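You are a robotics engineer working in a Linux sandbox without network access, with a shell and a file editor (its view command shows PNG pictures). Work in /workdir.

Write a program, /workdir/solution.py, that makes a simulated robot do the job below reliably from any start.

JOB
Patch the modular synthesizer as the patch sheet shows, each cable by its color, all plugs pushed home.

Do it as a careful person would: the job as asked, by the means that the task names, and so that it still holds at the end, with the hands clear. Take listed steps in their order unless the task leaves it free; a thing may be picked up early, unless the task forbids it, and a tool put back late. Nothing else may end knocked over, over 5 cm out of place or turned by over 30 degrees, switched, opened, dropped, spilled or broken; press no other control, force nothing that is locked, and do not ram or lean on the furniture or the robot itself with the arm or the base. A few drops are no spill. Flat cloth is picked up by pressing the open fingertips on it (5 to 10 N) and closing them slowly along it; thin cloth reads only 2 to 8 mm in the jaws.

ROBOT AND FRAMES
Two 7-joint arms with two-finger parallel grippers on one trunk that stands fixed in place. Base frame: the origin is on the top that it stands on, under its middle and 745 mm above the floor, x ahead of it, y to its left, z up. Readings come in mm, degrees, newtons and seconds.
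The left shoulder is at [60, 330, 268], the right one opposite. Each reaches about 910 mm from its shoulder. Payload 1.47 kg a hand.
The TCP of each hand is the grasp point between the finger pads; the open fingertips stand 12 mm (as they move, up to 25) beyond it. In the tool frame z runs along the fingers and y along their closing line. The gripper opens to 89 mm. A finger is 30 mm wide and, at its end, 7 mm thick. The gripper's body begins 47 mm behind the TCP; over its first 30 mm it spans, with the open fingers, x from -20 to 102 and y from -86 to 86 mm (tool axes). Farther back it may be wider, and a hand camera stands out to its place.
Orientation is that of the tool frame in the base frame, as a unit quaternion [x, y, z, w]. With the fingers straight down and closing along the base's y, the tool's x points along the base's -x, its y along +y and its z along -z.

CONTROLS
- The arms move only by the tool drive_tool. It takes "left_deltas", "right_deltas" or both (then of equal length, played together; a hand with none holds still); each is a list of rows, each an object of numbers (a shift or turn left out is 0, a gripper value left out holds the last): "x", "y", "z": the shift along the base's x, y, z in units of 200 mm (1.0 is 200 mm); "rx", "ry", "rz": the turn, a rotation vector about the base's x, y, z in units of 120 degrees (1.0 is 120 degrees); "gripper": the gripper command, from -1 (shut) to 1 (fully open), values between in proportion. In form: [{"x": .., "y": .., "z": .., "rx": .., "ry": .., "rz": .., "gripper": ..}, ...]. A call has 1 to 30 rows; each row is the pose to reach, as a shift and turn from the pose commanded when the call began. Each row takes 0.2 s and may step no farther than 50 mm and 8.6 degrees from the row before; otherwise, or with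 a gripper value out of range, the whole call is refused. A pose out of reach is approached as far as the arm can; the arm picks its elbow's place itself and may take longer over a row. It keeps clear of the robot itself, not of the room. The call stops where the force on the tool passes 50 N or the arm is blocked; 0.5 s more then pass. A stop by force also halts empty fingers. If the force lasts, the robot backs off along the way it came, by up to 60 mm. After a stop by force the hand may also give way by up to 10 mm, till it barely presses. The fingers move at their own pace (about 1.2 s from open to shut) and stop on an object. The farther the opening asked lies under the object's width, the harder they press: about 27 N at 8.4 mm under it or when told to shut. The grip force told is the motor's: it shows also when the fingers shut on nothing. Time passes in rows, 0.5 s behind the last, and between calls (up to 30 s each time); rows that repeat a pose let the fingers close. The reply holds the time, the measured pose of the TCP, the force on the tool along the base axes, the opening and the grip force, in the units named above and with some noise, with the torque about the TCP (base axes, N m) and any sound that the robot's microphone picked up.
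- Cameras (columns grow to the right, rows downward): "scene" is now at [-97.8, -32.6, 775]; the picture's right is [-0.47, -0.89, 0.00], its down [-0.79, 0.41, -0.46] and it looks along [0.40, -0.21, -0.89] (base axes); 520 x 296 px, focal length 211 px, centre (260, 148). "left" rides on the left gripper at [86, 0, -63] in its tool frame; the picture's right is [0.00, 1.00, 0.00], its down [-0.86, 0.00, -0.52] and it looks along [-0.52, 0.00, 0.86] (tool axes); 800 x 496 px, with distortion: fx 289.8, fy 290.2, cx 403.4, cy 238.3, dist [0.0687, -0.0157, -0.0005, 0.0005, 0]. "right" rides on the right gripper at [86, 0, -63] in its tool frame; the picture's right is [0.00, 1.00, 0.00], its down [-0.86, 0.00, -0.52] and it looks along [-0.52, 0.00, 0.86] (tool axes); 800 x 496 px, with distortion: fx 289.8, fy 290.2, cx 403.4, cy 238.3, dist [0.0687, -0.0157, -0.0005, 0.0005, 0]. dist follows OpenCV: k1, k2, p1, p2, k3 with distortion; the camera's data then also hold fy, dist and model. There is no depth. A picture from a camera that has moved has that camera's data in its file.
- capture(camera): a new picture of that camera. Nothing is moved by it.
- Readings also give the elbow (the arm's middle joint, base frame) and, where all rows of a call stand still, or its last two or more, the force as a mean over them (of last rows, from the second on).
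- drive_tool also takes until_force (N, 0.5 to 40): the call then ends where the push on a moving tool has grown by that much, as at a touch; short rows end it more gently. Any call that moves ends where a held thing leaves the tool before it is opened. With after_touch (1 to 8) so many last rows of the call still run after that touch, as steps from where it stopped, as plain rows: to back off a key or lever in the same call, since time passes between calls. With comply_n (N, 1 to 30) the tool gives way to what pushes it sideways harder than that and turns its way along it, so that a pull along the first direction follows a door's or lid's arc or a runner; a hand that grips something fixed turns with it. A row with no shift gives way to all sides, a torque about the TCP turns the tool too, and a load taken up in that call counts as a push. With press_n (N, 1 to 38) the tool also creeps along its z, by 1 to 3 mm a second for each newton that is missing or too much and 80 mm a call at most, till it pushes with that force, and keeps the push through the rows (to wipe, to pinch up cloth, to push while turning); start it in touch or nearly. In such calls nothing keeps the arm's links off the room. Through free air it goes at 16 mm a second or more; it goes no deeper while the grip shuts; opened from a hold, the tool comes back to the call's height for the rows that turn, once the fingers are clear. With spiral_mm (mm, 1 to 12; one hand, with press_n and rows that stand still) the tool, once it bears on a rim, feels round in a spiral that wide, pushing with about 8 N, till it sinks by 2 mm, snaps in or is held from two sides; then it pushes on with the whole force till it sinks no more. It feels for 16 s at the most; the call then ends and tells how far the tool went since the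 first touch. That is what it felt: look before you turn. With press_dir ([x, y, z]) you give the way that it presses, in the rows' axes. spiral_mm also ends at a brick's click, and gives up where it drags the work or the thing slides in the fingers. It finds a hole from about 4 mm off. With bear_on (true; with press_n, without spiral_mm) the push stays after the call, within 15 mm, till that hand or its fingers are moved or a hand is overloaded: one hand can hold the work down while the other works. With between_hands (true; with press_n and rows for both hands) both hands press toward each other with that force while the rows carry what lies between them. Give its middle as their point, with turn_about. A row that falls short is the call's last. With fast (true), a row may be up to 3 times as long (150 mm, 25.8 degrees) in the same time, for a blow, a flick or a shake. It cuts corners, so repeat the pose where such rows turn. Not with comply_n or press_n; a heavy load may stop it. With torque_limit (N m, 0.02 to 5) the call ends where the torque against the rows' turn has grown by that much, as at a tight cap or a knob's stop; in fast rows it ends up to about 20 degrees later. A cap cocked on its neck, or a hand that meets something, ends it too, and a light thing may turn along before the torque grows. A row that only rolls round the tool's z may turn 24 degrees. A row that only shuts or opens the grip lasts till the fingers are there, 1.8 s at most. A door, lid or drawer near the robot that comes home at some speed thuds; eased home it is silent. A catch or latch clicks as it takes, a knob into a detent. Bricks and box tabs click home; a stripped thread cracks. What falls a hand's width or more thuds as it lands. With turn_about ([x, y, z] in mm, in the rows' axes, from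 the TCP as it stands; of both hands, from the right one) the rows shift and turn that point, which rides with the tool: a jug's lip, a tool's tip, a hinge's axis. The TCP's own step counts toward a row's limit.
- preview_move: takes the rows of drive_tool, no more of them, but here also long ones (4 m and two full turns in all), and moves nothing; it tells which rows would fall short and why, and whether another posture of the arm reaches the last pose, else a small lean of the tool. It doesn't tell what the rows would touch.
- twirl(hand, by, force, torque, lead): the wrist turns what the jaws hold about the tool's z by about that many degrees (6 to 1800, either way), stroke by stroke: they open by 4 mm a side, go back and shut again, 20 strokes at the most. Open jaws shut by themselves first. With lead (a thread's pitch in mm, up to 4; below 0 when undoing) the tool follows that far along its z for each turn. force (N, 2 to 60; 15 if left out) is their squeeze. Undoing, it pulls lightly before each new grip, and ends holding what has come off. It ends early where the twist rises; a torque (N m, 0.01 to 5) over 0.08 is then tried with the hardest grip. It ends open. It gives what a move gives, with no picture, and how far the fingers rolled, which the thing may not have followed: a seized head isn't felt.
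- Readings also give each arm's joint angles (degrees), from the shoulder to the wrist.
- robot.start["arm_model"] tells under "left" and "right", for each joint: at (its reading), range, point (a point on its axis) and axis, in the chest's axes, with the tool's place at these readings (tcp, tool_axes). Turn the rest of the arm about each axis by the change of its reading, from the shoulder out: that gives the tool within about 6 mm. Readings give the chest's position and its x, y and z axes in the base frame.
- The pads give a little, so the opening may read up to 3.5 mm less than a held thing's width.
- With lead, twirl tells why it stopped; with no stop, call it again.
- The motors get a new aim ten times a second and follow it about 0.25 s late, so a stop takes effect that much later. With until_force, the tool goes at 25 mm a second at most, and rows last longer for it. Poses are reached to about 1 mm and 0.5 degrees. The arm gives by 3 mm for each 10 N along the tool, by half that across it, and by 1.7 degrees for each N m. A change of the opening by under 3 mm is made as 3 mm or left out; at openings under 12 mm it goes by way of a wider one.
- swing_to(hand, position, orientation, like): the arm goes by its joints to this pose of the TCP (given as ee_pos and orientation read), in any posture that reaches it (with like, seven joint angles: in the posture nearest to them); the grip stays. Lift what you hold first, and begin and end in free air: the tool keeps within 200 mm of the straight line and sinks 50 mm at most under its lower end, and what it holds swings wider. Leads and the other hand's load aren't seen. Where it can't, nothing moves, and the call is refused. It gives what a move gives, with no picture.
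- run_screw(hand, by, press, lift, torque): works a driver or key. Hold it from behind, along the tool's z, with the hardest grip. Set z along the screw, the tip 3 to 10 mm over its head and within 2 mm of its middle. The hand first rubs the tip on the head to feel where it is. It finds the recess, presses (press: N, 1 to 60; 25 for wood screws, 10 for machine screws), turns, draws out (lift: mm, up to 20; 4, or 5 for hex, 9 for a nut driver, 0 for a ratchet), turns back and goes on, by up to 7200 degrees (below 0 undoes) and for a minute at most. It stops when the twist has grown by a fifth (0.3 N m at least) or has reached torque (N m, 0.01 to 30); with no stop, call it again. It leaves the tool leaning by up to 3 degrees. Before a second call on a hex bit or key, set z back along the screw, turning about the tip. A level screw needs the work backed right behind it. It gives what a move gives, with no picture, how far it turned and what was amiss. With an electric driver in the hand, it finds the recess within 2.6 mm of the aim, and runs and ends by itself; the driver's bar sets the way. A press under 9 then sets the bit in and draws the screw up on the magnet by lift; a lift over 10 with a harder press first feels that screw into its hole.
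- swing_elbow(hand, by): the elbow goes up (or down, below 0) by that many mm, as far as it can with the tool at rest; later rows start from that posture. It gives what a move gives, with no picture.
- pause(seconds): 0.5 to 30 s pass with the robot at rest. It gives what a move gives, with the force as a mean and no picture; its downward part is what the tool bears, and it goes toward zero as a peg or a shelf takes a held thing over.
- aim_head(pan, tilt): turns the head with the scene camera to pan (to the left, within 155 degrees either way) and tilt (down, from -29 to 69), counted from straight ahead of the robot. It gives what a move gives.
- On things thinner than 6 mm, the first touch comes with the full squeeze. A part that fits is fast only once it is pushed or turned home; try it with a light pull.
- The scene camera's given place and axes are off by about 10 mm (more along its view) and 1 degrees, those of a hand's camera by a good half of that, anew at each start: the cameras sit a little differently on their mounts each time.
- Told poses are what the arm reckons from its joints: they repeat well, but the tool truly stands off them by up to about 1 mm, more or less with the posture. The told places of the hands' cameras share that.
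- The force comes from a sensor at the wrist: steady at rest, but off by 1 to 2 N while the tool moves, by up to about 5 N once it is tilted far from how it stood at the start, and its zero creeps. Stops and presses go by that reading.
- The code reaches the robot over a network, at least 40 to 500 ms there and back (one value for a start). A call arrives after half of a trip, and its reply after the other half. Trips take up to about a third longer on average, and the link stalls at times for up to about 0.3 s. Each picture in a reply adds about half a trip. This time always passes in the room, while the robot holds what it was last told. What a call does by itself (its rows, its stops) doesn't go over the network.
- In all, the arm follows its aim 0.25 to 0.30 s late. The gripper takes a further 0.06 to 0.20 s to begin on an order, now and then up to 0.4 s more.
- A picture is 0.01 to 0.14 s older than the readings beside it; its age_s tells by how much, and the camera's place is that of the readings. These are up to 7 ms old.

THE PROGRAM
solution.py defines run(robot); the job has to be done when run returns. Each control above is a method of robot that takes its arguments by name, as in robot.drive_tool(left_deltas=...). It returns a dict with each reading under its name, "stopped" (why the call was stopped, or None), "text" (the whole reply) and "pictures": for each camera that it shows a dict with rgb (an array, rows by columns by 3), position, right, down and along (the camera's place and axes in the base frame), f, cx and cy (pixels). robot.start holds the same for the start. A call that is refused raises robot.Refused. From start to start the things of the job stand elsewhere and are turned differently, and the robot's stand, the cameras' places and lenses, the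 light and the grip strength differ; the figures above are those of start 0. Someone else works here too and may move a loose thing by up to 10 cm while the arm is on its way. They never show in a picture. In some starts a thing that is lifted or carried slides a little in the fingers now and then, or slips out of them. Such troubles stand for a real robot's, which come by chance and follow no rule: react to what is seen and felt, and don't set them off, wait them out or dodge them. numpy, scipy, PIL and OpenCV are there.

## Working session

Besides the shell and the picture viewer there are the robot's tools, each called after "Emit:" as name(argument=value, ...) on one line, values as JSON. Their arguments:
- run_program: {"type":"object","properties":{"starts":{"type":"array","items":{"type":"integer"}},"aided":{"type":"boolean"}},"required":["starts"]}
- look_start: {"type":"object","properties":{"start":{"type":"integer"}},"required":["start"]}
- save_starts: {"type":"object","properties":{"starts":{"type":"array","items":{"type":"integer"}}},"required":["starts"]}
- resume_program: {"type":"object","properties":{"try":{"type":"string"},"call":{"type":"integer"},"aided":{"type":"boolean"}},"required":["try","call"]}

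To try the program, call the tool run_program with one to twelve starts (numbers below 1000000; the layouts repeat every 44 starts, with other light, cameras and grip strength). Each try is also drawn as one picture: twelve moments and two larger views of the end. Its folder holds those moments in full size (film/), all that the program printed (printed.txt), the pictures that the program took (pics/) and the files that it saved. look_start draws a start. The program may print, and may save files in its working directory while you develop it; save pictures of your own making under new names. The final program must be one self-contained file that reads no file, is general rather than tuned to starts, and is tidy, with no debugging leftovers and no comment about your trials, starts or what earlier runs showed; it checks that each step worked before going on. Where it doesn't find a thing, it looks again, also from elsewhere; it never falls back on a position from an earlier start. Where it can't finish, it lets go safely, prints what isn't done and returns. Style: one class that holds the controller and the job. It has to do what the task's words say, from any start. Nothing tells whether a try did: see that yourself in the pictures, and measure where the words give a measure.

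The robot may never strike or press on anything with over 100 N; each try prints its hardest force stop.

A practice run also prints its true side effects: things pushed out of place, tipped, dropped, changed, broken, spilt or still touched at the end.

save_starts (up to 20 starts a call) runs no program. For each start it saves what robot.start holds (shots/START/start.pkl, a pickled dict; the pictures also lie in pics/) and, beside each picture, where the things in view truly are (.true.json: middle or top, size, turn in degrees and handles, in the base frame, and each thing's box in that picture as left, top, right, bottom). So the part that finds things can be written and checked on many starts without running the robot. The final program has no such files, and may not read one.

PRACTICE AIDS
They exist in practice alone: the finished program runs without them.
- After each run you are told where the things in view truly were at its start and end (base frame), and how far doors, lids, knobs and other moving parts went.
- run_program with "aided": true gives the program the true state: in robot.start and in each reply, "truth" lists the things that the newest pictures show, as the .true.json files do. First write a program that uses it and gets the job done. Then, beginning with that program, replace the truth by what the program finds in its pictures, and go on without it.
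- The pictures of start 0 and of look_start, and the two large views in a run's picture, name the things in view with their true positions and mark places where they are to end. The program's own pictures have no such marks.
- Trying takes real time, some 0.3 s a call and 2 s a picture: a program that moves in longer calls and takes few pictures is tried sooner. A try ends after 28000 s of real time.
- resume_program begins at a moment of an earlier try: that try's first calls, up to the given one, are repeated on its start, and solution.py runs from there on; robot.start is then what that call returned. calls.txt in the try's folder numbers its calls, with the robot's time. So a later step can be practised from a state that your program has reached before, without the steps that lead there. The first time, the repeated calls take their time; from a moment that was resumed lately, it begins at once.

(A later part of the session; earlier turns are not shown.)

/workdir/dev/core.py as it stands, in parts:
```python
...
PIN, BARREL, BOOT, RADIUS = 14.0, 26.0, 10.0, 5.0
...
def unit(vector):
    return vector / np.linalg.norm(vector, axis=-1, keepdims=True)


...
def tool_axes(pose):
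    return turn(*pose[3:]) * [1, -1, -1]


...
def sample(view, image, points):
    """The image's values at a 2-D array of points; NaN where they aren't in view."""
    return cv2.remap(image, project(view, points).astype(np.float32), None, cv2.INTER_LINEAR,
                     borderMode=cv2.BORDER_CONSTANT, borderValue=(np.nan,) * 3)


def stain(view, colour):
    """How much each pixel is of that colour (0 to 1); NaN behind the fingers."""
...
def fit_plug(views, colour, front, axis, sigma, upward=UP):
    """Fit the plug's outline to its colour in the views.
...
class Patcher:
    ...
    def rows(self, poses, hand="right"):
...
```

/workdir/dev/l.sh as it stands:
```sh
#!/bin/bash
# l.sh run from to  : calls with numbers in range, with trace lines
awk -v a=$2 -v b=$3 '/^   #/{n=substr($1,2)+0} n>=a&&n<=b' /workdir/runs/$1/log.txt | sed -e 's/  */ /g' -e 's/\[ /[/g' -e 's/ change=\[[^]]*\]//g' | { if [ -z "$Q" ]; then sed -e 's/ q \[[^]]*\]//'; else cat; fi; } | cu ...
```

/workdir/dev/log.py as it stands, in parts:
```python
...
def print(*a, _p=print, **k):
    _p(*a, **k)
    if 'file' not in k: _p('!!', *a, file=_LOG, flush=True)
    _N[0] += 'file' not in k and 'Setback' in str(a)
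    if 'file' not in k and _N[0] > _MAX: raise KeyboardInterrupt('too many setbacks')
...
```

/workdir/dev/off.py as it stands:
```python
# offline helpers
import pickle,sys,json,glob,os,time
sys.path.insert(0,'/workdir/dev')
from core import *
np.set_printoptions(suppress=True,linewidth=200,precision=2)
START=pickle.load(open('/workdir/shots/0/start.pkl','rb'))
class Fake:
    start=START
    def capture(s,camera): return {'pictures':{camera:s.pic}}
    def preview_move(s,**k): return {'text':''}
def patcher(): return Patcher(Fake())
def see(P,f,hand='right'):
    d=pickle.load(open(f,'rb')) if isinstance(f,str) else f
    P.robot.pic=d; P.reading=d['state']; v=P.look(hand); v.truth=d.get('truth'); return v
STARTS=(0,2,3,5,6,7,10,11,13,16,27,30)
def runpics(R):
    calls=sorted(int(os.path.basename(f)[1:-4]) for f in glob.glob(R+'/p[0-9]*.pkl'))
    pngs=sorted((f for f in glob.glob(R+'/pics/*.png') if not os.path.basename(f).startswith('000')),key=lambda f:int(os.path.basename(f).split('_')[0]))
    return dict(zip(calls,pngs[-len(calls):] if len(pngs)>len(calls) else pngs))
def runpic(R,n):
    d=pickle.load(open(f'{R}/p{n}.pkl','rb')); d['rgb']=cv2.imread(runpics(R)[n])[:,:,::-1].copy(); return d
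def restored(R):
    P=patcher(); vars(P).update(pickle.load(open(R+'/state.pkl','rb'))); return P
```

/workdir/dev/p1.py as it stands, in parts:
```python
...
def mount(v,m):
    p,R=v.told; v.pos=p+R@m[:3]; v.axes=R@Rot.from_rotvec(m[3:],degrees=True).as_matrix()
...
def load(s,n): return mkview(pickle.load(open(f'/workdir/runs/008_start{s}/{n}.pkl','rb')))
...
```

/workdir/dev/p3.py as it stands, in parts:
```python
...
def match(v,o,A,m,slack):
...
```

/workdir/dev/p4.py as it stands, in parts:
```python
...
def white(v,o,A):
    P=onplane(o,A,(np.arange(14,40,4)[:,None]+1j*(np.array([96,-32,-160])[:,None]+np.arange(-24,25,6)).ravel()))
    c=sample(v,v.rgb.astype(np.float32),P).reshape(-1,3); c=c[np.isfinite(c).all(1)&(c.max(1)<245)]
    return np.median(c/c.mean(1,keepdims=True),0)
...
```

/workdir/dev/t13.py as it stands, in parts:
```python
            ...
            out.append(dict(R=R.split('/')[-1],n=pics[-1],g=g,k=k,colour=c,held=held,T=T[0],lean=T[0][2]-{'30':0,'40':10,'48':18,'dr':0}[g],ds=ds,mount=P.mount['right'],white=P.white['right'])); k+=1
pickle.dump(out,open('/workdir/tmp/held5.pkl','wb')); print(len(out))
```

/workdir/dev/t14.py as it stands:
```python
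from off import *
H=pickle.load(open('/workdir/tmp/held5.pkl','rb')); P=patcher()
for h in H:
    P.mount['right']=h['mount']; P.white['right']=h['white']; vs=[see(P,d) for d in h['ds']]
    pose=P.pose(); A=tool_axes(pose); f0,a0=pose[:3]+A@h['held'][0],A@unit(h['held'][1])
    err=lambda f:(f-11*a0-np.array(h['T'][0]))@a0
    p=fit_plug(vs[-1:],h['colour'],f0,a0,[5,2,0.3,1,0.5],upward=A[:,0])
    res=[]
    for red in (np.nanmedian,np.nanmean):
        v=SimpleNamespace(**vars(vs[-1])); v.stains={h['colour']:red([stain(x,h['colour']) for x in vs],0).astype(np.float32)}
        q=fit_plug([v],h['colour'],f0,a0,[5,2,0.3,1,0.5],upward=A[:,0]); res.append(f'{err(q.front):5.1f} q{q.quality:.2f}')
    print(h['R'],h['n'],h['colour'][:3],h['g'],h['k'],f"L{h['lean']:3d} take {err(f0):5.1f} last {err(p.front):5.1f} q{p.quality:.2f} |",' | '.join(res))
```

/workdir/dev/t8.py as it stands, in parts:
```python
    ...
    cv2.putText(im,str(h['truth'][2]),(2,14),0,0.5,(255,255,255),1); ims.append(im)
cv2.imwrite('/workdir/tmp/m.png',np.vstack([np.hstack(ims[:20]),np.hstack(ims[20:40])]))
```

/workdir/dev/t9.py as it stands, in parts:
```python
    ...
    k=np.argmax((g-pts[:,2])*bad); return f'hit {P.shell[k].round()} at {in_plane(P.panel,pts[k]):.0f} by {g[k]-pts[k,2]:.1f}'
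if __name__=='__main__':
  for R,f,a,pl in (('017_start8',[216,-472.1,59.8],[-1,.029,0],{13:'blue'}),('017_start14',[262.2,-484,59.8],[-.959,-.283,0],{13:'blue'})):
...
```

```bash
cd /workdir/dev && cat > t15.py <<'EOF'
from off import *
H=pickle.load(open('/workdir/tmp/held5.pkl','rb')); P=patcher(); rows=[]
for h in H:
    if (h['R'],h['n']) not in (('020_start11',334),('020_start11',466),('020_start11',665),('020_start10',643),('018_start4',419),('020_start11',349)): continue
    P.mount['right']=h['mount']; P.white['right']=h['white']; vs=[see(P,d) for d in h['ds']]
    c=lambda im:cv2.resize(im[110:250,360:420],None,fx=2,fy=2,interpolation=cv2.INTER_CUBIC)
    rows.append(np.hstack([c(v.rgb[:,:,::-1]) for v in vs]+[c(np.nan_to_num(stain(v,h['colour']),nan=0.3)[...,None].repeat(3,2)*255) for v in vs]))
    v=vs[-1]; b=cv2.GaussianBlur(v.rgb / v.white.astype(np.float32), (0, 0), 0.6); hsv=cv2.cvtColor(b,cv2.COLOR_RGB2HSV)
    print(h['R'],h['n'],v.white,hsv[150:200:6,388].round(2).tolist())
cv2.imwrite('/workdir/tmp/m.png',np.vstack([np.hstack(rows[i:i+2]) for i in (0,2,4)]).clip(0,255).astype(np.uint8))
EOF
python3 -W ignore t15.py
```

```text
018_start4 419 [1.12 0.99 0.89] [[239.0500030517578, 0.009999999776482582, 130.41000366210938], [210.6699981689453, 0.019999999552965164, 134.11000061035156], [214.38999938964844, 0.07999999821186066, 124.94999694824219], [296.6600036621094, 0.029999999329447746, 62.18000030517578], [216.1300048828125, 0.07999999821186066, 135.6199951171875], [216.8800048828125, 0.03999999910593033, 141.35000610351562], [215.6699981689453, 0.03999999910593033, 138.63999938964844], [224.47000122070312, 0.03999999910593033, 138.5500030517578], [211.66000366210938, 0.05000000074505806, 143.58999633789062]]
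020_start10 643 [1.11 0.98 0.92] [[32.79999923706055, 0.3199999928474426, 24.950000762939453], [36.43000030517578, 0.3199999928474426, 22.860000610351562], [19.219999313354492, 0.20999999344348907, 24.709999084472656], [23.329999923706055, 0.2199999988079071, 23.3700008392334], [88.0999984741211, 0.38999998569488525, 21.520000457763672], [128.92999267578125, 0.6600000262260437, 66.9000015258789], [126.91000366210938, 0.6200000047683716, 78.31999969482422], [89.37000274658203, 0.4699999988079071, 24.299999237060547], [29.950000762939453, 0.23999999463558197, 22.68000030517578]]
020_start11 334 [1.14 0.98 0.88] [[41.65999984741211, 0.23999999463558197, 70.44999694824219], [40.029998779296875, 0.20999999344348907, 58.029998779296875], [40.810001373291016, 0.46000000834465027, 19.8700008392334], [39.900001525878906, 0.49000000953674316, 20.899999618530273], [42.349998474121094, 0.4399999976158142, 20.540000915527344], [37.189998626708984, 0.4300000071525574, 21.899999618530273], [17.149999618530273, 0.17000000178813934, 24.360000610351562], [288.3399963378906, 0.09000000357627869, 46.880001068115234], [309.4700012207031, 0.09000000357627869, 46.459999084472656]]
020_start11 349 [1.14 0.98 0.88] [[28.420000076293945, 0.05999999865889549, 113.27999877929688], [36.27000045776367, 0.07999999821186066, 106.72000122070312], [37.84000015258789, 0.12999999523162842, 94.79000091552734], [39.599998474121094, 0.18000000715255737, 86.30000305175781], [43.08000183105469, 0.20999999344348907, 74.44000244140625], [39.310001373291016, 0.3400000035762787, 37.79999923706055], [38.20000076293945, 0.4699999988079071, 20.889999389648438], [40.5099983215332, 0.4699999988079071, 20.829999923706055], [36.779998779296875, 0.44999998807907104, 21.3700008392334]]
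020_start11 466 [1.14 0.98 0.88] [[30.1200008392334, 0.17000000178813934, 110.41999816894531], [28.729999542236328, 0.17000000178813934, 100.36000061035156], [26.049999237060547, 0.17000000178813934, 87.62000274658203], [23.649999618530273, 0.15000000596046448, 79.33000183105469], [30.139999389648438, 0.2199999988079071, 49.33000183105469], [34.720001220703125, 0.25999999046325684, 47.61000061035156], [32.34000015258789, 0.3199999928474426, 43.720001220703125], [29.0, 0.33000001311302185, 41.52000045776367], [9.5, 0.30000001192092896, 48.439998626708984]]
020_start11 665 [1.14 0.98 0.88] [[262.0, 0.07999999821186066, 39.54999923706055], [264.5199890136719, 0.07999999821186066, 38.79999923706055], [264.4100036621094, 0.07999999821186066, 38.16999816894531], [254.77000427246094, 0.07999999821186066, 41.380001068115234], [252.27000427246094, 0.10000000149011612, 42.25], [236.88999938964844, 0.10999999940395355, 45.79999923706055], [244.89999389648438, 0.11999999731779099, 46.560001373291016], [240.25, 0.10999999940395355, 49.13999938964844], [238.02000427246094, 0.12999999523162842, 51.61000061035156]]
```

View /workdir/tmp/m.png

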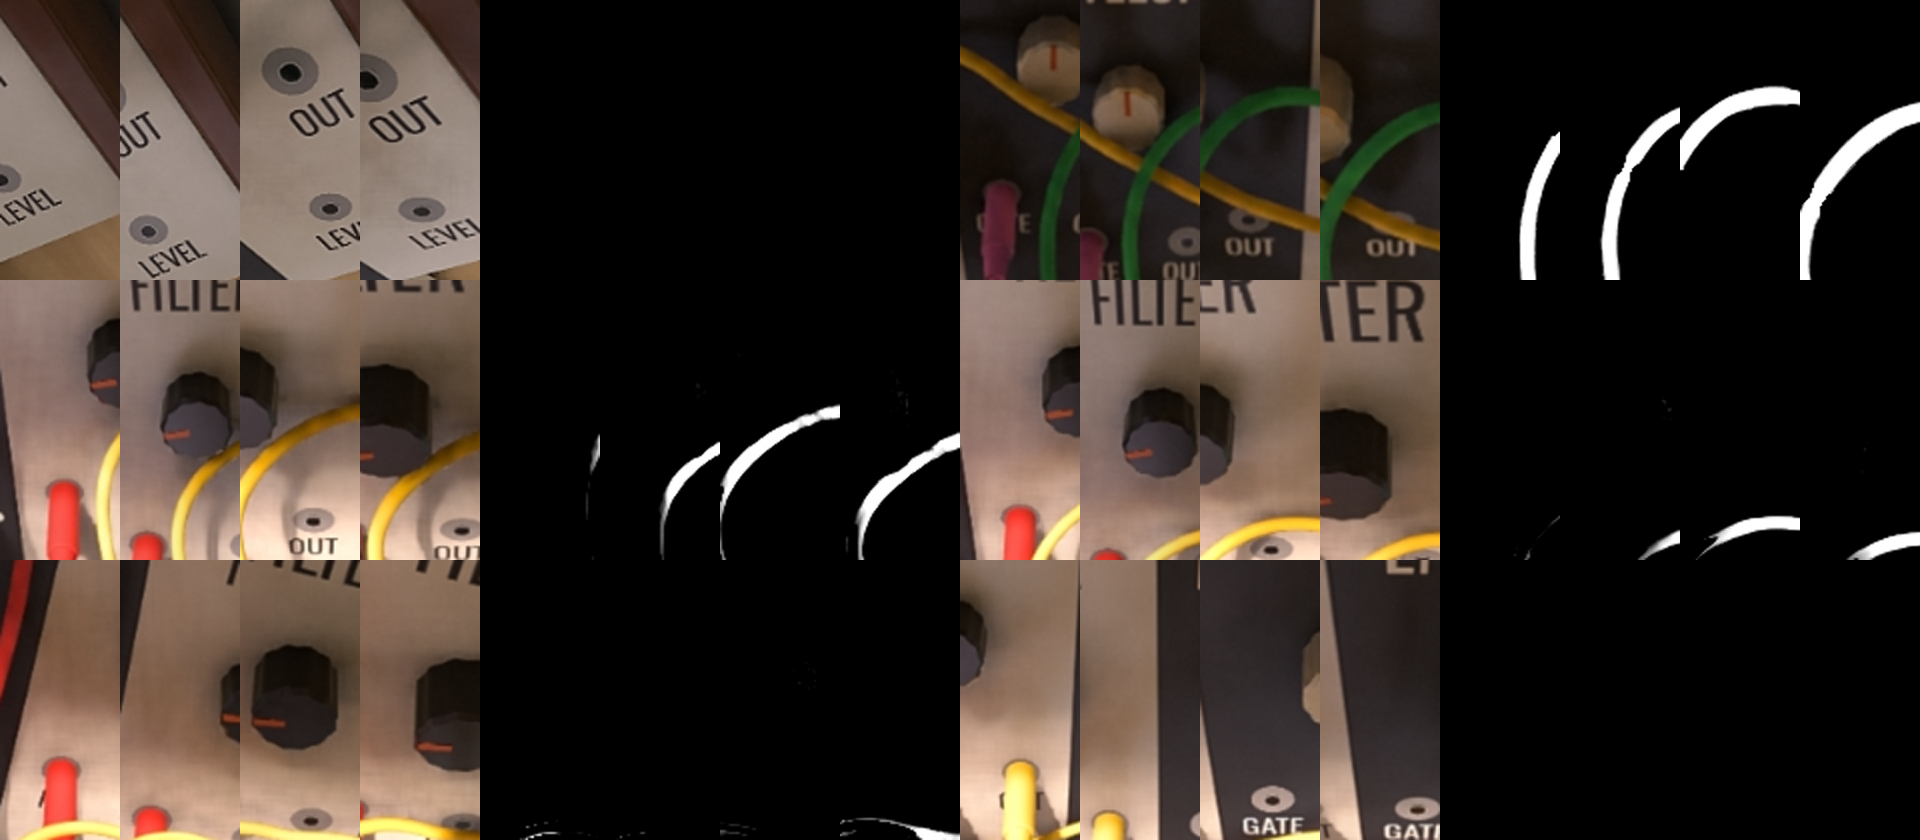

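```bash
cd /workdir/dev && sed -i 's/im\[110:250,360:420\]/im[260:400,373:433]/; s/hsv\[150:200:6,388\].round(2).tolist()/hsv[300:350:6,403].astype(float).round(2).tolist()/' t15.py && python3 -W ignore t15.py
```

```text
018_start4 419 [1.12 0.99 0.89] [[358.52, 0.04, 20.17], [317.25, 0.05, 21.03], [338.83, 0.04, 20.71], [306.27, 0.08, 20.44], [311.89, 0.09, 20.36], [257.07, 0.08, 19.79], [279.83, 0.09, 20.38], [262.47, 0.07, 21.0], [251.13, 0.07, 20.26]]
020_start10 643 [1.11 0.98 0.92] [[121.66, 0.48, 45.9], [113.64, 0.48, 36.33], [108.74, 0.45, 30.24], [97.32, 0.48, 16.2], [104.76, 0.36, 19.29], [110.65, 0.36, 19.61], [123.74, 0.3, 20.06], [125.37, 0.37, 21.53], [132.03, 0.38, 49.03]]
020_start11 334 [1.14 0.98 0.88] [[35.49, 0.63, 65.32], [38.72, 0.65, 71.16], [38.89, 0.65, 68.18], [39.09, 0.62, 67.01], [37.78, 0.62, 66.67], [34.52, 0.52, 53.38], [34.97, 0.36, 38.53], [31.18, 0.3, 37.46], [20.3, 0.26, 35.4]]
020_start11 349 [1.14 0.98 0.88] [[36.98, 0.34, 109.18], [34.39, 0.3, 100.48], [37.55, 0.45, 79.49], [39.28, 0.57, 70.99], [38.89, 0.55, 74.79], [38.26, 0.54, 72.96], [35.48, 0.46, 58.48], [33.86, 0.32, 45.2], [29.96, 0.26, 41.05]]
020_start11 466 [1.14 0.98 0.88] [[43.85, 0.78, 132.23], [42.06, 0.75, 126.51], [40.88, 0.76, 116.67], [40.01, 0.74, 109.07], [41.99, 0.72, 101.2], [42.4, 0.72, 97.85], [43.46, 0.74, 98.0], [43.79, 0.73, 100.24], [43.31, 0.74, 101.57]]
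020_start11 665 [1.14 0.98 0.88] [[14.38, 0.32, 88.08], [335.09, 0.41, 63.25], [334.56, 0.4, 62.59], [334.52, 0.38, 61.14], [341.88, 0.38, 54.29], [339.71, 0.38, 52.48], [340.72, 0.33, 44.0], [342.64, 0.33, 41.54], [357.6, 0.24, 38.59]]
```

View /workdir/tmp/m.png

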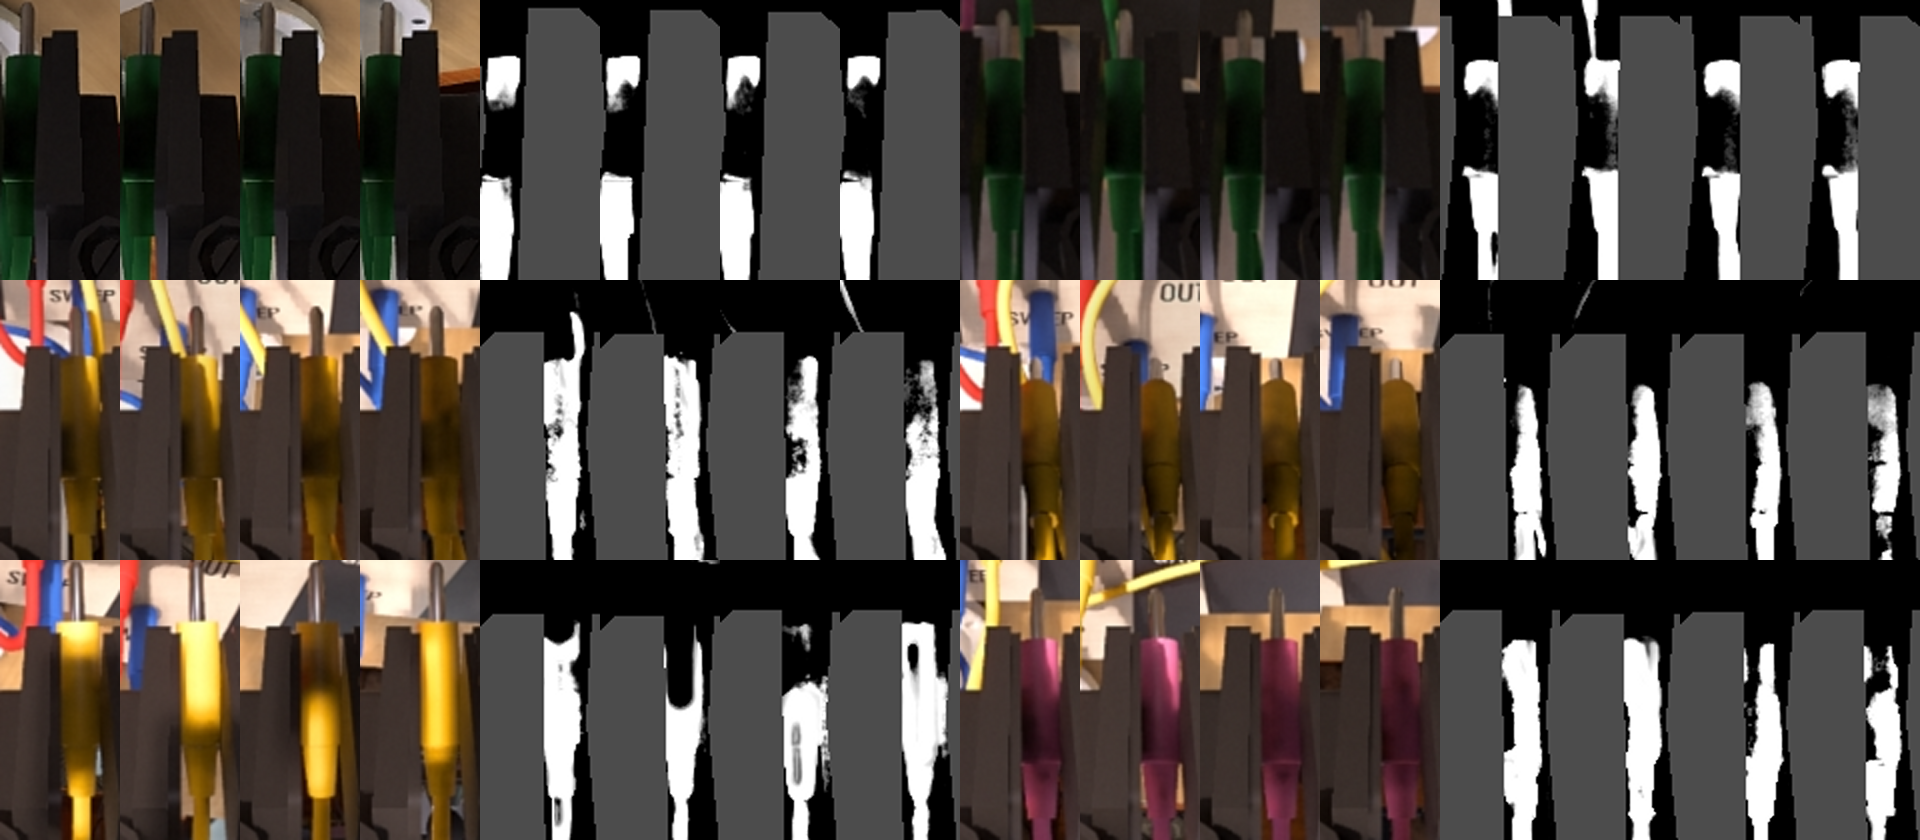

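```bash
cd /workdir && ls runs/020_start11 | grep -v pkl; cat runs/020_start11/printed.txt; grep -n "^33[5-8]\|^38[0]" runs/020_start11/calls.txt | cut -c1-600; cd dev; sed -i 's/for red in (np.nanmedian,np.nanmean)/for red in (lambda a,_:np.sort(a,0)[-2],lambda a,_:np.max(a,0))/' t14.py; python3 -W ignore t14.py | awk '{print}' | python3 -c "
import sys,re,numpy as np
R=[]
for l in sys.stdin:
    v=[float(x) for x in re.findall(r'-?\d+\.\d+',l)]
    lean=int(re.search(r'L\s*(-?\d+)',l)[1])
    if lean<10: R.append(v)
    if lean>=10 or max(abs(v[3]+1),abs(v[5]+1))>1.1: print(l,end='')
R=np.array(R); print(R.mean(0),R.std(0))
"
```

```text
calls.txt
film
film.png
log.txt
pics
printed.txt
solution.py
Setback: the pin doesn't find FILTER OUT.
Setback: the plug in FILTER OUT isn't home.
Setback: the plug in FILTER OUT isn't home.
All cables are patched and pushed home.
335:335 665.3 s drive_tool
336:336 666.7 s drive_tool
337:337 680.1 s drive_tool
338:338 681.2 s drive_tool
380:380 734.4 s drive_tool
018_start1 215 red 30 0 L  1 take   1.3 last   1.2 q0.77 |   1.2 q0.72 |   5.0 q0.50
018_start1 294 yel 30 0 L  1 take   2.0 last  -0.2 q0.77 |   0.1 q0.71 |   0.2 q0.70
018_start1 642 pin 30 0 L  1 take   2.0 last   0.7 q0.73 |   1.0 q0.75 |   2.0 q0.62
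018_start4 419 gre 30 0 L  4 take   1.6 last   1.6 q0.04 |   1.6 q0.06 |  -1.3 q0.42
018_start6 107 blu 30 1 L 20 take  -0.2 last  -2.1 q0.87 |  -2.1 q0.86 |  -2.1 q0.91
018_start6 119 blu 30 2 L 21 take  -1.1 last  -2.7 q0.88 |  -2.7 q0.90 |  -2.7 q0.92
018_start6 260 blu 40 0 L  1 take   1.4 last  -0.4 q0.57 |   0.0 q0.60 |   0.4 q0.57
018_start6 363 red 30 1 L  1 take  -1.6 last   0.1 q0.89 |  -0.1 q0.92 |   0.5 q0.74
020_start10 643 gre 30 0 L  1 take   2.6 last   2.6 q0.19 |   2.6 q0.17 |   2.6 q0.15
020_start11 210 red 30 0 L  1 take  -2.2 last  -0.7 q0.85 |  -1.0 q0.95 |   4.7 q0.64
020_start11 349 yel 30 1 L 36 take   0.9 last   0.9 q0.43 |  -5.1 q0.73 |  -4.9 q0.79
020_start11 363 yel 30 2 L 37 take   1.8 last   1.8 q0.41 |   1.8 q0.54 |  -4.5 q0.82
020_start11 377 yel 30 3 L 43 take   2.0 last  -5.6 q0.47 |   2.0 q0.45 |   2.0 q0.56
020_start11 466 yel 48 0 L  0 take  -2.0 last  -0.8 q0.80 |  -3.0 q0.73 |  -0.9 q0.86
020_start13 173 red 30 0 L  1 take  -0.4 last   0.1 q0.96 |   0.1 q0.96 |   0.3 q0.97
020_start13 211 red 30 0 L  1 take  -2.0 last  -0.3 q0.87 |  -0.2 q0.89 |   0.3 q0.85
020_start13 297 yel 30 0 L  6 take  -0.9 last   0.1 q0.95 |   0.0 q0.95 |   0.6 q0.85
020_start13 350 yel 30 0 L  1 take  -1.7 last   0.2 q0.96 |   0.1 q0.96 |   0.3 q0.93
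020_start13 640 gre 40 0 L  1 take  -1.8 last  -0.2 q0.90 |   0.2 q0.90 |   0.6 q0.71
020_start15 435 pin 30 0 L  1 take   0.6 last  -0.2 q0.81 |  -0.2 q0.87 |   0.4 q0.70
[-0.175      -0.953125    0.77833333 -0.85        0.81833333 -0.63020833
  0.81375   ] [1.18163023 0.92499472 0.18552665 0.77835296 0.18297123 1.09021403
 0.16209083]
```

```bash
cd /workdir/dev && cat > t16.py <<'EOF'
from off import *
def see_pin2(views, front, axis):
    along, across = np.arange(-12, 30, 0.125), np.arange(-6, 6.1, 0.125)
    sight = unit(front - views[-1].place)
    slant = sight @ axis / np.linalg.norm(np.cross(sight, axis))
    points = front + along[:, None, None] * axis + np.outer(across, unit(np.cross(sight, axis)))
    strips = np.nan_to_num([sample(views[-1], view.rgb / view.white.astype(np.float32), points)
                            for view in views])
    chroma = np.ptp(strips, axis=3) / (strips.max(3) + 8)
    ends, flanks = (
        np.minimum(np.linalg.norm(gaussian_filter(np.log(strips + 15), (0, 3, 2.5, 0), order), axis=3), 0.1)
        for order in ((0, 1, 0, 0), (0, 0, 1, 0)))
    shaft = (np.sqrt(np.roll(flanks, 13, 2) * np.roll(flanks, -13, 2)) * (chroma < 0.55)).mean(0)
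    k = np.argmax(shaft[(along > 5) & (along < 12)].mean(0) * (abs(across) < 2.6))
    fading = gaussian_filter(np.median(chroma[..., k - 5:k + 6].mean(2), 0), 4, order=1)
    rim = along[np.argmin(fading * (abs(along - RADIUS * slant) < 9))]
    cap = ends[..., k - 4:k + 5].mean(2) - 0.7 * np.minimum(ends[..., k - 24], ends[..., k + 24])
    cap *= (cap > 0) & (gaussian_filter((chroma[..., k] > 0.55) * 1.0, (0, 6)) < 0.05)
    ending = np.correlate(shaft[:, k], np.repeat([0, 1, 0, -1, 0], [8, 22, 14, 22, 15]) / 22, "same")
    leans = np.degrees((along - rim - PIN + RADIUS * slant - 0.1) / (RADIUS + PIN * slant + 2.3))
    score = (cap.mean(0) + ending) * (abs(leans) < 45)
    return across[k], rim - RADIUS * slant, fading.min(), leans[score.argmax()], score.max()
if __name__=='__main__':
  H=pickle.load(open('/workdir/tmp/held5.pkl','rb')); P=patcher(); R=[]
  for h in H:
    P.mount['right']=h['mount']; P.white['right']=h['white']; vs=[see(P,d) for d in h['ds']]
    pose=P.pose(); A=tool_axes(pose); f0,a0=pose[:3]+A@h['held'][0],A@unit(h['held'][1])
    err=lambda f:(f-11*a0-np.array(h['T'][0]))@a0
    p=fit_plug(vs[-1:],h['colour'],f0,a0,[5,2,0.3,1,0.5],upward=A[:,0])
    y,d,fd,lean,sc=see_pin2(vs,f0,a0); y2,d2,fd2,lean2,sc2=see_pin2(vs,f0+d*a0,a0)
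    if h['lean']<10: R.append((err(p.front),err(f0+d*a0),err(f0+(d+d2)*a0),lean2))
    if h['lean']>4 or abs(R[-1][2]+1)>1 or abs(lean2)>4 or sc2<0.05: print(h['R'],h['n'],h['colour'][:3],h['g'],h['k'],f"L{h['lean']:3d} take {err(f0):5.1f} last {err(p.front):5.1f} | rim {err(f0+d*a0):5.1f} {err(f0+(d+d2)*a0):5.1f} f{fd2:.3f} y {y:.1f} {y2:.1f} lean {lean:.0f} {lean2:.0f} s {sc:.3f} {sc2:.3f}")
  print(np.mean(R,0),np.std(R,0))
EOF
python3 -W ignore t16.py
```

```text
018_start1 565 gre 30 0 L  5 take  -0.7 last  -0.3 | rim  -0.5  -0.5 f-0.034 y 0.1 0.1 lean 5 5 s 0.082 0.082
018_start4 419 gre 30 0 L  4 take   1.6 last   1.6 | rim  -1.1  -1.0 f-0.039 y -0.8 -0.8 lean 5 4 s 0.138 0.138
018_start6 54 blu 30 0 L  1 take  -0.3 last  -0.4 | rim   0.2   0.2 f-0.039 y -1.5 -1.4 lean 1 0 s 0.189 0.187
018_start6 107 blu 30 1 L 20 take  -0.2 last  -2.1 | rim  -1.9  -2.4 f-0.037 y -1.6 0.8 lean -20 -25 s 0.049 0.078
018_start6 119 blu 30 2 L 21 take  -1.1 last  -2.7 | rim  -2.5  -2.4 f-0.040 y -1.5 -1.4 lean -20 -21 s 0.052 0.053
018_start6 260 blu 40 0 L  1 take   1.4 last  -0.4 | rim  -0.4  -0.4 f-0.026 y 0.2 0.2 lean 5 6 s 0.073 0.074
018_start6 363 red 30 1 L  1 take  -1.6 last   0.1 | rim   0.1   0.1 f-0.037 y -2.1 -2.1 lean 1 1 s 0.087 0.087
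018_start6 726 gre 30 0 L  3 take  -1.6 last  -1.0 | rim  -0.7  -0.7 f-0.032 y 0.1 0.1 lean 5 5 s 0.135 0.135
018_start6 806 pin 30 0 L  1 take  -0.9 last  -0.2 | rim  -0.3  -0.1 f-0.023 y 0.5 0.1 lean -36 2 s 0.055 0.023
018_start6 844 pin 30 0 L  1 take   0.4 last  -0.0 | rim   0.3   0.4 f-0.026 y -1.9 -1.9 lean 2 2 s 0.121 0.121
018_start7 506 gre 40 0 L  1 take  -1.4 last  -0.9 | rim  -0.9  -0.8 f-0.036 y -2.5 -0.1 lean -3 2 s 0.052 0.023
020_start11 349 yel 30 1 L 36 take   0.9 last   0.9 | rim   3.7   3.7 f-0.012 y 2.5 2.5 lean 21 21 s 0.035 0.035
020_start11 363 yel 30 2 L 37 take   1.8 last   1.8 | rim   4.0   3.9 f-0.021 y 2.5 2.5 lean 36 36 s 0.035 0.035
020_start11 377 yel 30 3 L 43 take   2.0 last  -5.6 | rim  -5.2  -5.8 f-0.015 y 0.6 2.5 lean -43 -24 s 0.034 0.055
020_start13 54 blu 30 0 L  2 take  -1.2 last  -0.4 | rim   0.2   0.3 f-0.041 y -1.4 -1.2 lean 1 1 s 0.194 0.193
020_start13 92 blu 30 0 L  1 take  -0.8 last  -0.5 | rim   0.1   0.1 f-0.038 y -0.8 -0.8 lean -0 -1 s 0.151 0.151
020_start13 173 red 30 0 L  1 take  -0.4 last   0.1 | rim   0.3   0.3 f-0.041 y -1.9 -1.9 lean 2 2 s 0.103 0.103
020_start13 297 yel 30 0 L  6 take  -0.9 last   0.1 | rim   0.4   0.4 f-0.037 y -1.2 -1.2 lean 5 5 s 0.162 0.163
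020_start13 350 yel 30 0 L  1 take  -1.7 last   0.2 | rim   1.0   0.9 f-0.037 y -1.4 -1.4 lean -2 -2 s 0.184 0.184
020_start13 477 pin 30 0 L  1 take  -0.2 last  -0.2 | rim  -0.3  -0.3 f-0.016 y 0.6 0.6 lean 45 45 s 0.036 0.037
020_start13 640 gre 40 0 L  1 take  -1.8 last  -0.2 | rim   0.3   0.1 f-0.024 y -2.2 -2.4 lean 3 4 s 0.095 0.101
[-0.95 -0.74 -0.71  1.29] [0.92 0.54 0.51 4.76]
```

```bash
cd /workdir && python3 dev/st.py 016 017 018 019 2>/dev/null | grep -E "^==|w-?[0-5]\.|False" | cut -c1-120; dev/l.sh 020_start13 296 312 | cut -c1-220
```

```text
== 016_start0
     seat 60.0 0.93 71.0 False
== 016_start2
== 016_start3
== 016_start5
== 017_start12
#85 blu 2 30 q1.0 T1 Lld {colour=blue front=[ 242.5 -219.1   94.3] axis=[0.007, -0.003, -1.0] views=1 quality=0.9591689 
#167 red 5 30 q1.0 T1 Lld {colour=red front=[ 244.9 -314.7   94.1] axis=[0.008, 0.0, -1.0] views=1 quality=0.952538 chan
#201 red 6 30 q0.9 T2 Lld {colour=red front=[ 246.7 -347.6   93. ] axis=[0.01, -0.01, -1.0] views=1 quality=0.92350245 c
#493 pin 0 30 q1.0 T1 Lld {colour=pink front=[ 241.5 -155.8   95.7] axis=[0.005, 0.009, -1.0] views=1 quality=0.9784876 
== 017_start14
#163 blu 2 40 q0.9 T1 Lld {colour=blue front=[ 268.5 -186.3   87.7] axis=[0.181, -0.013, -0.983] views=1 quality=0.91295
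#357 yel 10 30 q0.7 T1 Lld {colour=yellow front=[ 260.2 -442.    92.3] axis=[-0.006, -0.011, -1.0] views=1 quality=0.706
#482 gre 14 30 q0.5 T1 Lld {colour=green front=[ 216.  -455.7   92.4] axis=[-0.006, -0.005, -1.0] views=1 quality=0.4778
#516 gre 9 48 q0.7 T0 Lld {colour=green front=[ 270.1 -410.1   86.1] axis=[0.309, -0.021, -0.951] views=1 quality=0.6698
#600 pin 0 30 q0.9 T1 Lld {colour=pink front=[ 264.1 -121.9   91.7] axis=[-0.0, -0.003, -1.0] views=1 quality=0.94553906
#611 pin 0 30 q0.9 T0 Lld {colour=pink front=[ 263.1 -121.8   93.3] axis=[-0.005, -0.005, -1.0] views=1 quality=0.938894
== 017_start8
     seat 59.6 0.97 71.0 False
== 017_start9
#85 blu 2 30 q0.9 T5 Lld {colour=blue front=[ 250.3 -199.7   95.1] axis=[0.004, -0.005, -1.0] views=1 quality=0.90779525
#262 yel 10 30 q0.6 T1 Lld {colour=yellow front=[ 237.3 -456.2   94.8] axis=[-0.009, -0.026, -1.0] views=1 quality=0.604
#368 gre 14 30 q0.5 T7 Lld {colour=green front=[ 191.6 -468.8   95.3] axis=[-0.002, -0.02, -1.0] views=1 quality=0.46780
#409 gre 9 40 q0.8 T1 Lld {colour=green front=[ 245.3 -423.5   92.2] axis=[0.173, -0.011, -0.985] views=1 quality=0.7839
== 018_start1
#415 gre 14 30 q0.4 T1 L12.1 total 12.1 y -0.4 [0.1 0.9 6.4] 17s w1.9 
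     seat 59.3 0.96 70.0 False
== 018_start4
== 018_start6
#93 blu 13 30 q1.0 T1 L14.3 total 14.3 y -1.8 [-0.8 -1.4  6.5] 11s w0.2 False
#108 blu 13 30 q0.9 T20 L7.6 total 22.0 y -1.8 [-3.1  0.4 12.2] 3s  False
#120 blu 13 30 q0.9 T21 L0.0 total 22.0 y -1.9 [ 2.9 -0.2  6.3] 3s w-0.2 False
     seat 60.3 0.69 71.0 False
== 018_start7
     seat 58.9 0.96 70.0 False
     seat 59.1 0.95 70.0 False
     seat 58.6 0.96 69.0 False
     seat 57.5 0.95 68.0 False
     seat 58.6 0.95 70.0 False
     seat 58.3 0.96 69.0 False
== 019_start7
 #296 t566 r1 [287.3 -473.9 123.6] [3.9 30.2 0.2] F [-0.3 0. -1. ] o 9.2 
 #297 PIC 62 right
< see_held {colour=yellow front=[264.5 -475.3 91.9] axis=[-0.006, 0.003, -1.0] quality=0.94731337} raw lean 4 y -1.2
 truth [([257.0, -633.0, 14.0], 121.0, 90), ([266.0, -475.0, 103.0], 85.0, 6)]
< aim [264.8 -473.6 54.5]
< cover (0, 0)
> set_pin (10, [287.5 -473.4 86.3 4. 29.8 0. ], 0)
 #298 t569 r3 [287.4 -473.8 104.1] [4.3 29.6 -0.1] F [-0.4 0. -1. ] o 9.2 
 #299 t571 r19 [287.4 -473.6 99.2] [4.3 29.6 -0.1] F [-0.7 -0.4 -0.3] o 9.2 {'until_force': 5.0} STOP 7 the force on the tool changed by as much as was asked; the commanded pose now lies on the row's 
 #300 t588 r3 [287.6 -473.7 94.8] [4.5 30.4 -0.1] F [-1.1 0.2 2.2] o 9.7 {'press_n': 7, 'press_dir': [0, 0, -1], 'spiral_mm': 3.5} 
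 #301 t590 r1 [287.4 -471.9 94.7] [4. 30.4 -0.2] F [-0.4 -1.5 2. ] o 9.7 
 #302 t590 r1 [287.5 -474.4 94.6] [4. 30.5 0. ] F [-0.8 2.1 3.1] o 9.7 
 #303 t592 r1 [287.6 -474.1 94.6] [3.9 30.5 -0.3] F [-0.9 -1.4 2.5] o 9.7 
< set_pin True
 #304 t593 r1 [287.7 -474.1 94.6] [4. 30.5 -0.1] F [-0.4 0.2 -1.3] o 19.6 
 #305 t594 r1 [287.7 -474.1 94.7] [4. 30.4 -0.1] F [-0.3 0.1 -1.2] o 19.6 
 #306 t596 r4 [299.5 -472.2 144.5] [4.2 30.5 0.1] F [-0.6 0. -1.2] o 19.6 
> advance (yellow)
 #307 t598 r8 [311.1 -566.7 185.3] [0.1 -0.1 0.2] F [0.2 0.3 -0.2] o 19.6 
 #308 t601 r1 [311.2 -566.5 185.2] [0.1 -0.1 0.1] F [0.2 0.3 -0.2] o 88.8 
 #309 PIC 63 right
 #310 t603 r4 [281.4 -632. 200.5] [-0.3 -0.1 0.1] F [0.2 0.3 -0.6] o 88.8 
 #311 PIC 64 right
 #312 t605 r4 [320.9 -696.1 185. ] [0.3 0.3 -0.2] F [0.3 0.6 -0.1] o 88.8 
```

```bash
cd /workdir && cat > dev/st2.py <<'EOF'
import re,sys,numpy as np,glob
vec=lambda s:np.array([float(x) for x in re.findall(r'-?\d+\.?\d*',s)])
out=[]
for R in sys.argv[1:]:
  for D in sorted(glob.glob(f'/workdir/runs/{R}*')):
    calls=None
    for l in open(D+'/log.txt'):
        if l.startswith('> set_pin'): v=vec(l); seat=v[1:4]; calls=[]
        m=re.match(r'   #(\d+) t(\d+) r\d+ \[(.*?)\] \[.*?\] F \[(.*?)\] o (\S+)',l)
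        if m and calls is not None: calls.append((int(m[1]),int(m[2]),vec(m[3]),vec(m[4]),l,float(m[5])))
        if l.startswith('< set_pin'):
            sp=len(calls)>2 and 'spiral' in calls[2][4]; n=2+sp; w=[k[3][1].item() for k in calls[n:n+2]]
            out.append((round(calls[1][2][2]-seat[2],1),round(calls[n-1][2][2]-seat[2],1),calls[2][1]-calls[1][1] if sp else 0,round(w[1]-w[0],1) if len(w)==2 else None,round(calls[-1][5]-calls[0][5],1),l[10],D.split('/')[-1][:3]+D.split('start')[-1],calls[0][0])); calls=None
for o in sorted(out,key=lambda o:o[0]):
    if o[2] or o[5]=='F': print(*o,end=' | ')
print(); print(sorted(float(o[3]) for o in out if o[3] is not None)); print('direct',sorted(float(o[0]) for o in out if not o[2]))
EOF
python3 dev/st2.py 016 017 018 020
```

```text
6.3 6.3 0 -0.2 0.0 F 0186 120 | 7.2 7.2 0 -0.1 0.0 F 02011 364 | 8.8 8.8 0 0.3 0.0 F 02011 350 | 9.5 3.9 10 5.1 0.0 T 01712 85 | 9.5 1.7 18 5.7 0.0 T 01712 167 | 9.5 9.4 4 0.2 0.0 F 02011 378 | 9.5 4.2 11 8.5 0.0 T 02011 467 | 9.5 3.5 8 9.6 0.0 T 02011 563 | 9.7 1.8 8 10.2 0.0 T 02010 644 | 9.8 4.6 12 7.6 0.0 T 0186 529 | 9.8 3.7 17 11.2 0.0 T 0187 209 | 9.9 5.3 18 9.4 0.0 T 0186 224 | 9.9 4.0 11 9.5 0.0 T 02015 189 | 9.9 4.9 10 10.0 0.0 T 02015 359 | 10.0 3.9 14 10.9 0.0 T 02010 367 | 10.1 4.9 10 8.0 0.0 T 0187 323 | 10.1 4.9 12 10.2 0.0 T 02015 227 | 10.2 4.8 12 4.7 0.0 T 01712 493 | 10.2 3.2 17 8.1 0.0 T 0181 680 | 10.2 5.0 10 10.6 0.0 T 0184 176 | 10.2 4.0 12 8.6 0.0 T 0184 340 | 10.3 4.5 8 8.9 0.0 T 02015 307 | 10.5 4.3 18 10.1 0.0 T 02011 666 | 10.7 4.6 14 10.0 0.0 T 0181 55 | 10.8 4.0 18 9.4 0.0 T 02015 55 | 11.0 5.6 15 7.4 0.0 T 0187 469 | 12.0 6.6 10 6.3 0.0 T 0184 420 | 12.1 4.5 8 6.7 0.0 T 02010 605 | 12.2 5.8 4 9.6 0.5 T 02013 174 | 12.3 3.7 9 10.8 0.0 T 0187 808 | 12.5 5.2 3 7.7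 0.0 T 02011 211 | 12.6 3.6 4 8.5 0.0 T 0178 373 | 12.7 4.2 4 7.2 0.0 T 01714 274 | 12.7 5.7 4 6.0 0.0 T 0178 94 | 12.7 5.2 3 7.2 0.0 T 0178 561 | 12.7 4.8 5 9.3 0.0 T 02013 212 | 12.8 3.7 12 6.9 0.0 T 0187 507 | 12.9 4.4 12 7.7 0.0 T 02011 296 | 12.9 8.5 17 3.6 0.5 T 02013 298 | 13.0 5.3 4 1.5 0.0 F 01714 600 | 13.0 2.7 5 7.0 -0.5 T 0178 235 | 13.0 6.0 3 9.2 0.0 T 0186 401 | 13.1 0.7 11 6.2 0.0 T 01712 51 | 13.1 4.8 10 8.6 0.0 T 0184 458 | 13.1 7.9 4 6.8 0.0 T 02013 351 | 13.2 5.7 3 8.7 0.0 T 0186 55 | 13.2 6.5 11 0.2 -0.4 F 0186 93 | 13.3 4.1 3 4.5 0.0 T 0179 85 | 13.3 5.3 6 6.9 -0.4 T 0186 807 | 13.3 4.8 11 8.6 0.0 T 02011 792 | 13.4 3.6 6 4.8 0.0 T 01714 482 | 13.4 3.9 4 6.6 0.0 T 01714 645 | 13.4 5.9 3 7.3 0.0 T 0179 185 | 13.5 6.0 3 7.1 0.0 T 01712 414 | 13.5 2.0 17 8.3 0.0 T 01714 51 | 13.5 4.3 5 5.6 0.0 T 01714 163 | 13.5 2.4 17 7.1 0.0 T 01714 240 | 13.5 3.5 6 6.4 -0.5 T 01714 404 | 13.5 5.3 11 4.4 0.0 T 0179 409 | 13.5 6.1 5 8.3 0.0 T 02011 628 | 13.6 5.6 3 4.7 0.0 T 01714 611 | 13.6 6.3 4 6.8 -0.5 T 02013 478 | 13.7 2.6 10 5.8 0.0 T 01712 201 | 13.7 4.6 5 3.3 -0.5 T 01714 516 | 13.7 5.2 6 7.9 0.0 T 0178 51 | 13.7 5.6 5 6.6 -0.5 T 0178 339 | 13.7 4.7 12 5.8 0.0 T 0179 262 | 13.7 4.8 12 10.0 0.0 T 0181 332 | 13.7 5.9 7 7.9 0.0 T 0186 261 | 13.7 5.6 3 7.4 -0.4 T 0187 387 | 13.7 6.3 3 9.1 -0.5 T 02011 55 | 13.7 8.4 5 8.4 0.5 T 02013 55 | 13.7 5.3 4 7.6 0.0 T 02013 641 | 13.8 5.8 5 7.2 0.0 T 0178 128 | 13.8 4.3 10 8.0 -0.4 T 0186 612 | 13.8 5.4 4 9.3 0.0 T 02011 173 | 13.9 10.3 17 None 0.0 F 01714 357 | 13.9 4.8 4 6.1 0.0 T 0178 487 | 13.9 3.3 3 7.9 0.0 T 0179 51 | 13.9 8.5 3 8.2 0.0 T 0184 214 | 13.9 5.4 4 8.3 0.0 T 0184 302 | 13.9 5.5 10 7.4 0.0 T 0184 539 | 13.9 12.2 3 None 0.0 F 0186 108 | 14.0 4.1 8 7.7 0.5 T 0178 269 | 14.0 6.4 17 1.9 0.0 T 0181 415 | 14.0 5.6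 4 8.4 0.5 T 02013 93 | 14.1 4.5 3 6.3 0.0 T 01712 277 | 14.1 3.9 15 0.3 0.0 F 0179 368 | 14.1 7.3 9 9.5 0.0 T 0187 171 | 14.1 6.1 5 8.3 0.0 T 02011 93 | 14.2 4.3 4 6.7 0.0 T 01712 527 | 14.3 5.6 5 8.3 0.0 T 0186 727 | 14.3 4.8 4 7.1 0.0 T 02013 603 | 14.5 8.0 3 7.9 0.0 T 0184 92 | 14.6 5.7 3 6.6 0.0 T 0187 592 | 19.6 6.3 13 0.2 -0.5 F 02011 335 | 
[-0.2, -0.1, 0.2, 0.2, 0.2, 0.3, 0.3, 1.5, 1.9, 3.3, 3.6, 4.4, 4.5, 4.7, 4.7, 4.8, 5.1, 5.3, 5.6, 5.7, 5.7, 5.7, 5.8, 5.8, 6.0, 6.0, 6.1, 6.1, 6.1, 6.1, 6.2, 6.2, 6.2, 6.3, 6.3, 6.3, 6.4, 6.4, 6.5, 6.5, 6.5, 6.6, 6.6, 6.6, 6.6, 6.6, 6.7, 6.7, 6.8, 6.8, 6.9, 6.9, 6.9, 6.9, 7.0, 7.0, 7.0, 7.1, 7.1, 7.1, 7.1, 7.1, 7.2, 7.2, 7.2, 7.3, 7.4, 7.4, 7.4, 7.4, 7.5, 7.5, 7.6, 7.6, 7.6, 7.7, 7.7, 7.7, 7.7, 7.8, 7.8, 7.9, 7.9, 7.9, 7.9, 8.0, 8.0, 8.1, 8.2, 8.2, 8.3, 8.3, 8.3, 8.3, 8.3, 8.4, 8.4, 8.4, 8.5, 8.5, 8.5, 8.6, 8.6, 8.6, 8.7, 8.7, 8.9, 9.1, 9.2, 9.3, 9.3, 9.4, 9.4, 9.5, 9.5, 9.6, 9.6, 9.7, 9.8, 10.0, 10.0, 10.0, 10.1, 10.2, 10.2, 10.6, 10.8, 10.9, 11.2]
direct [3.6, 4.0, 4.8, 5.0, 5.5, 5.6, 5.6, 5.7, 5.9, 6.1, 6.1, 6.2, 6.2, 6.3, 6.3, 6.4, 6.6, 6.6, 6.7, 6.7, 7.2, 8.0, 8.3, 8.4, 8.4, 8.5, 8.5, 8.6, 8.8, 8.8, 8.9, 9.0, 9.0, 9.1, 9.1, 9.1, 9.1, 9.1, 9.1, 9.2, 9.2, 9.3, 9.3, 9.3, 9.4, 9.4, 9.4]
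```

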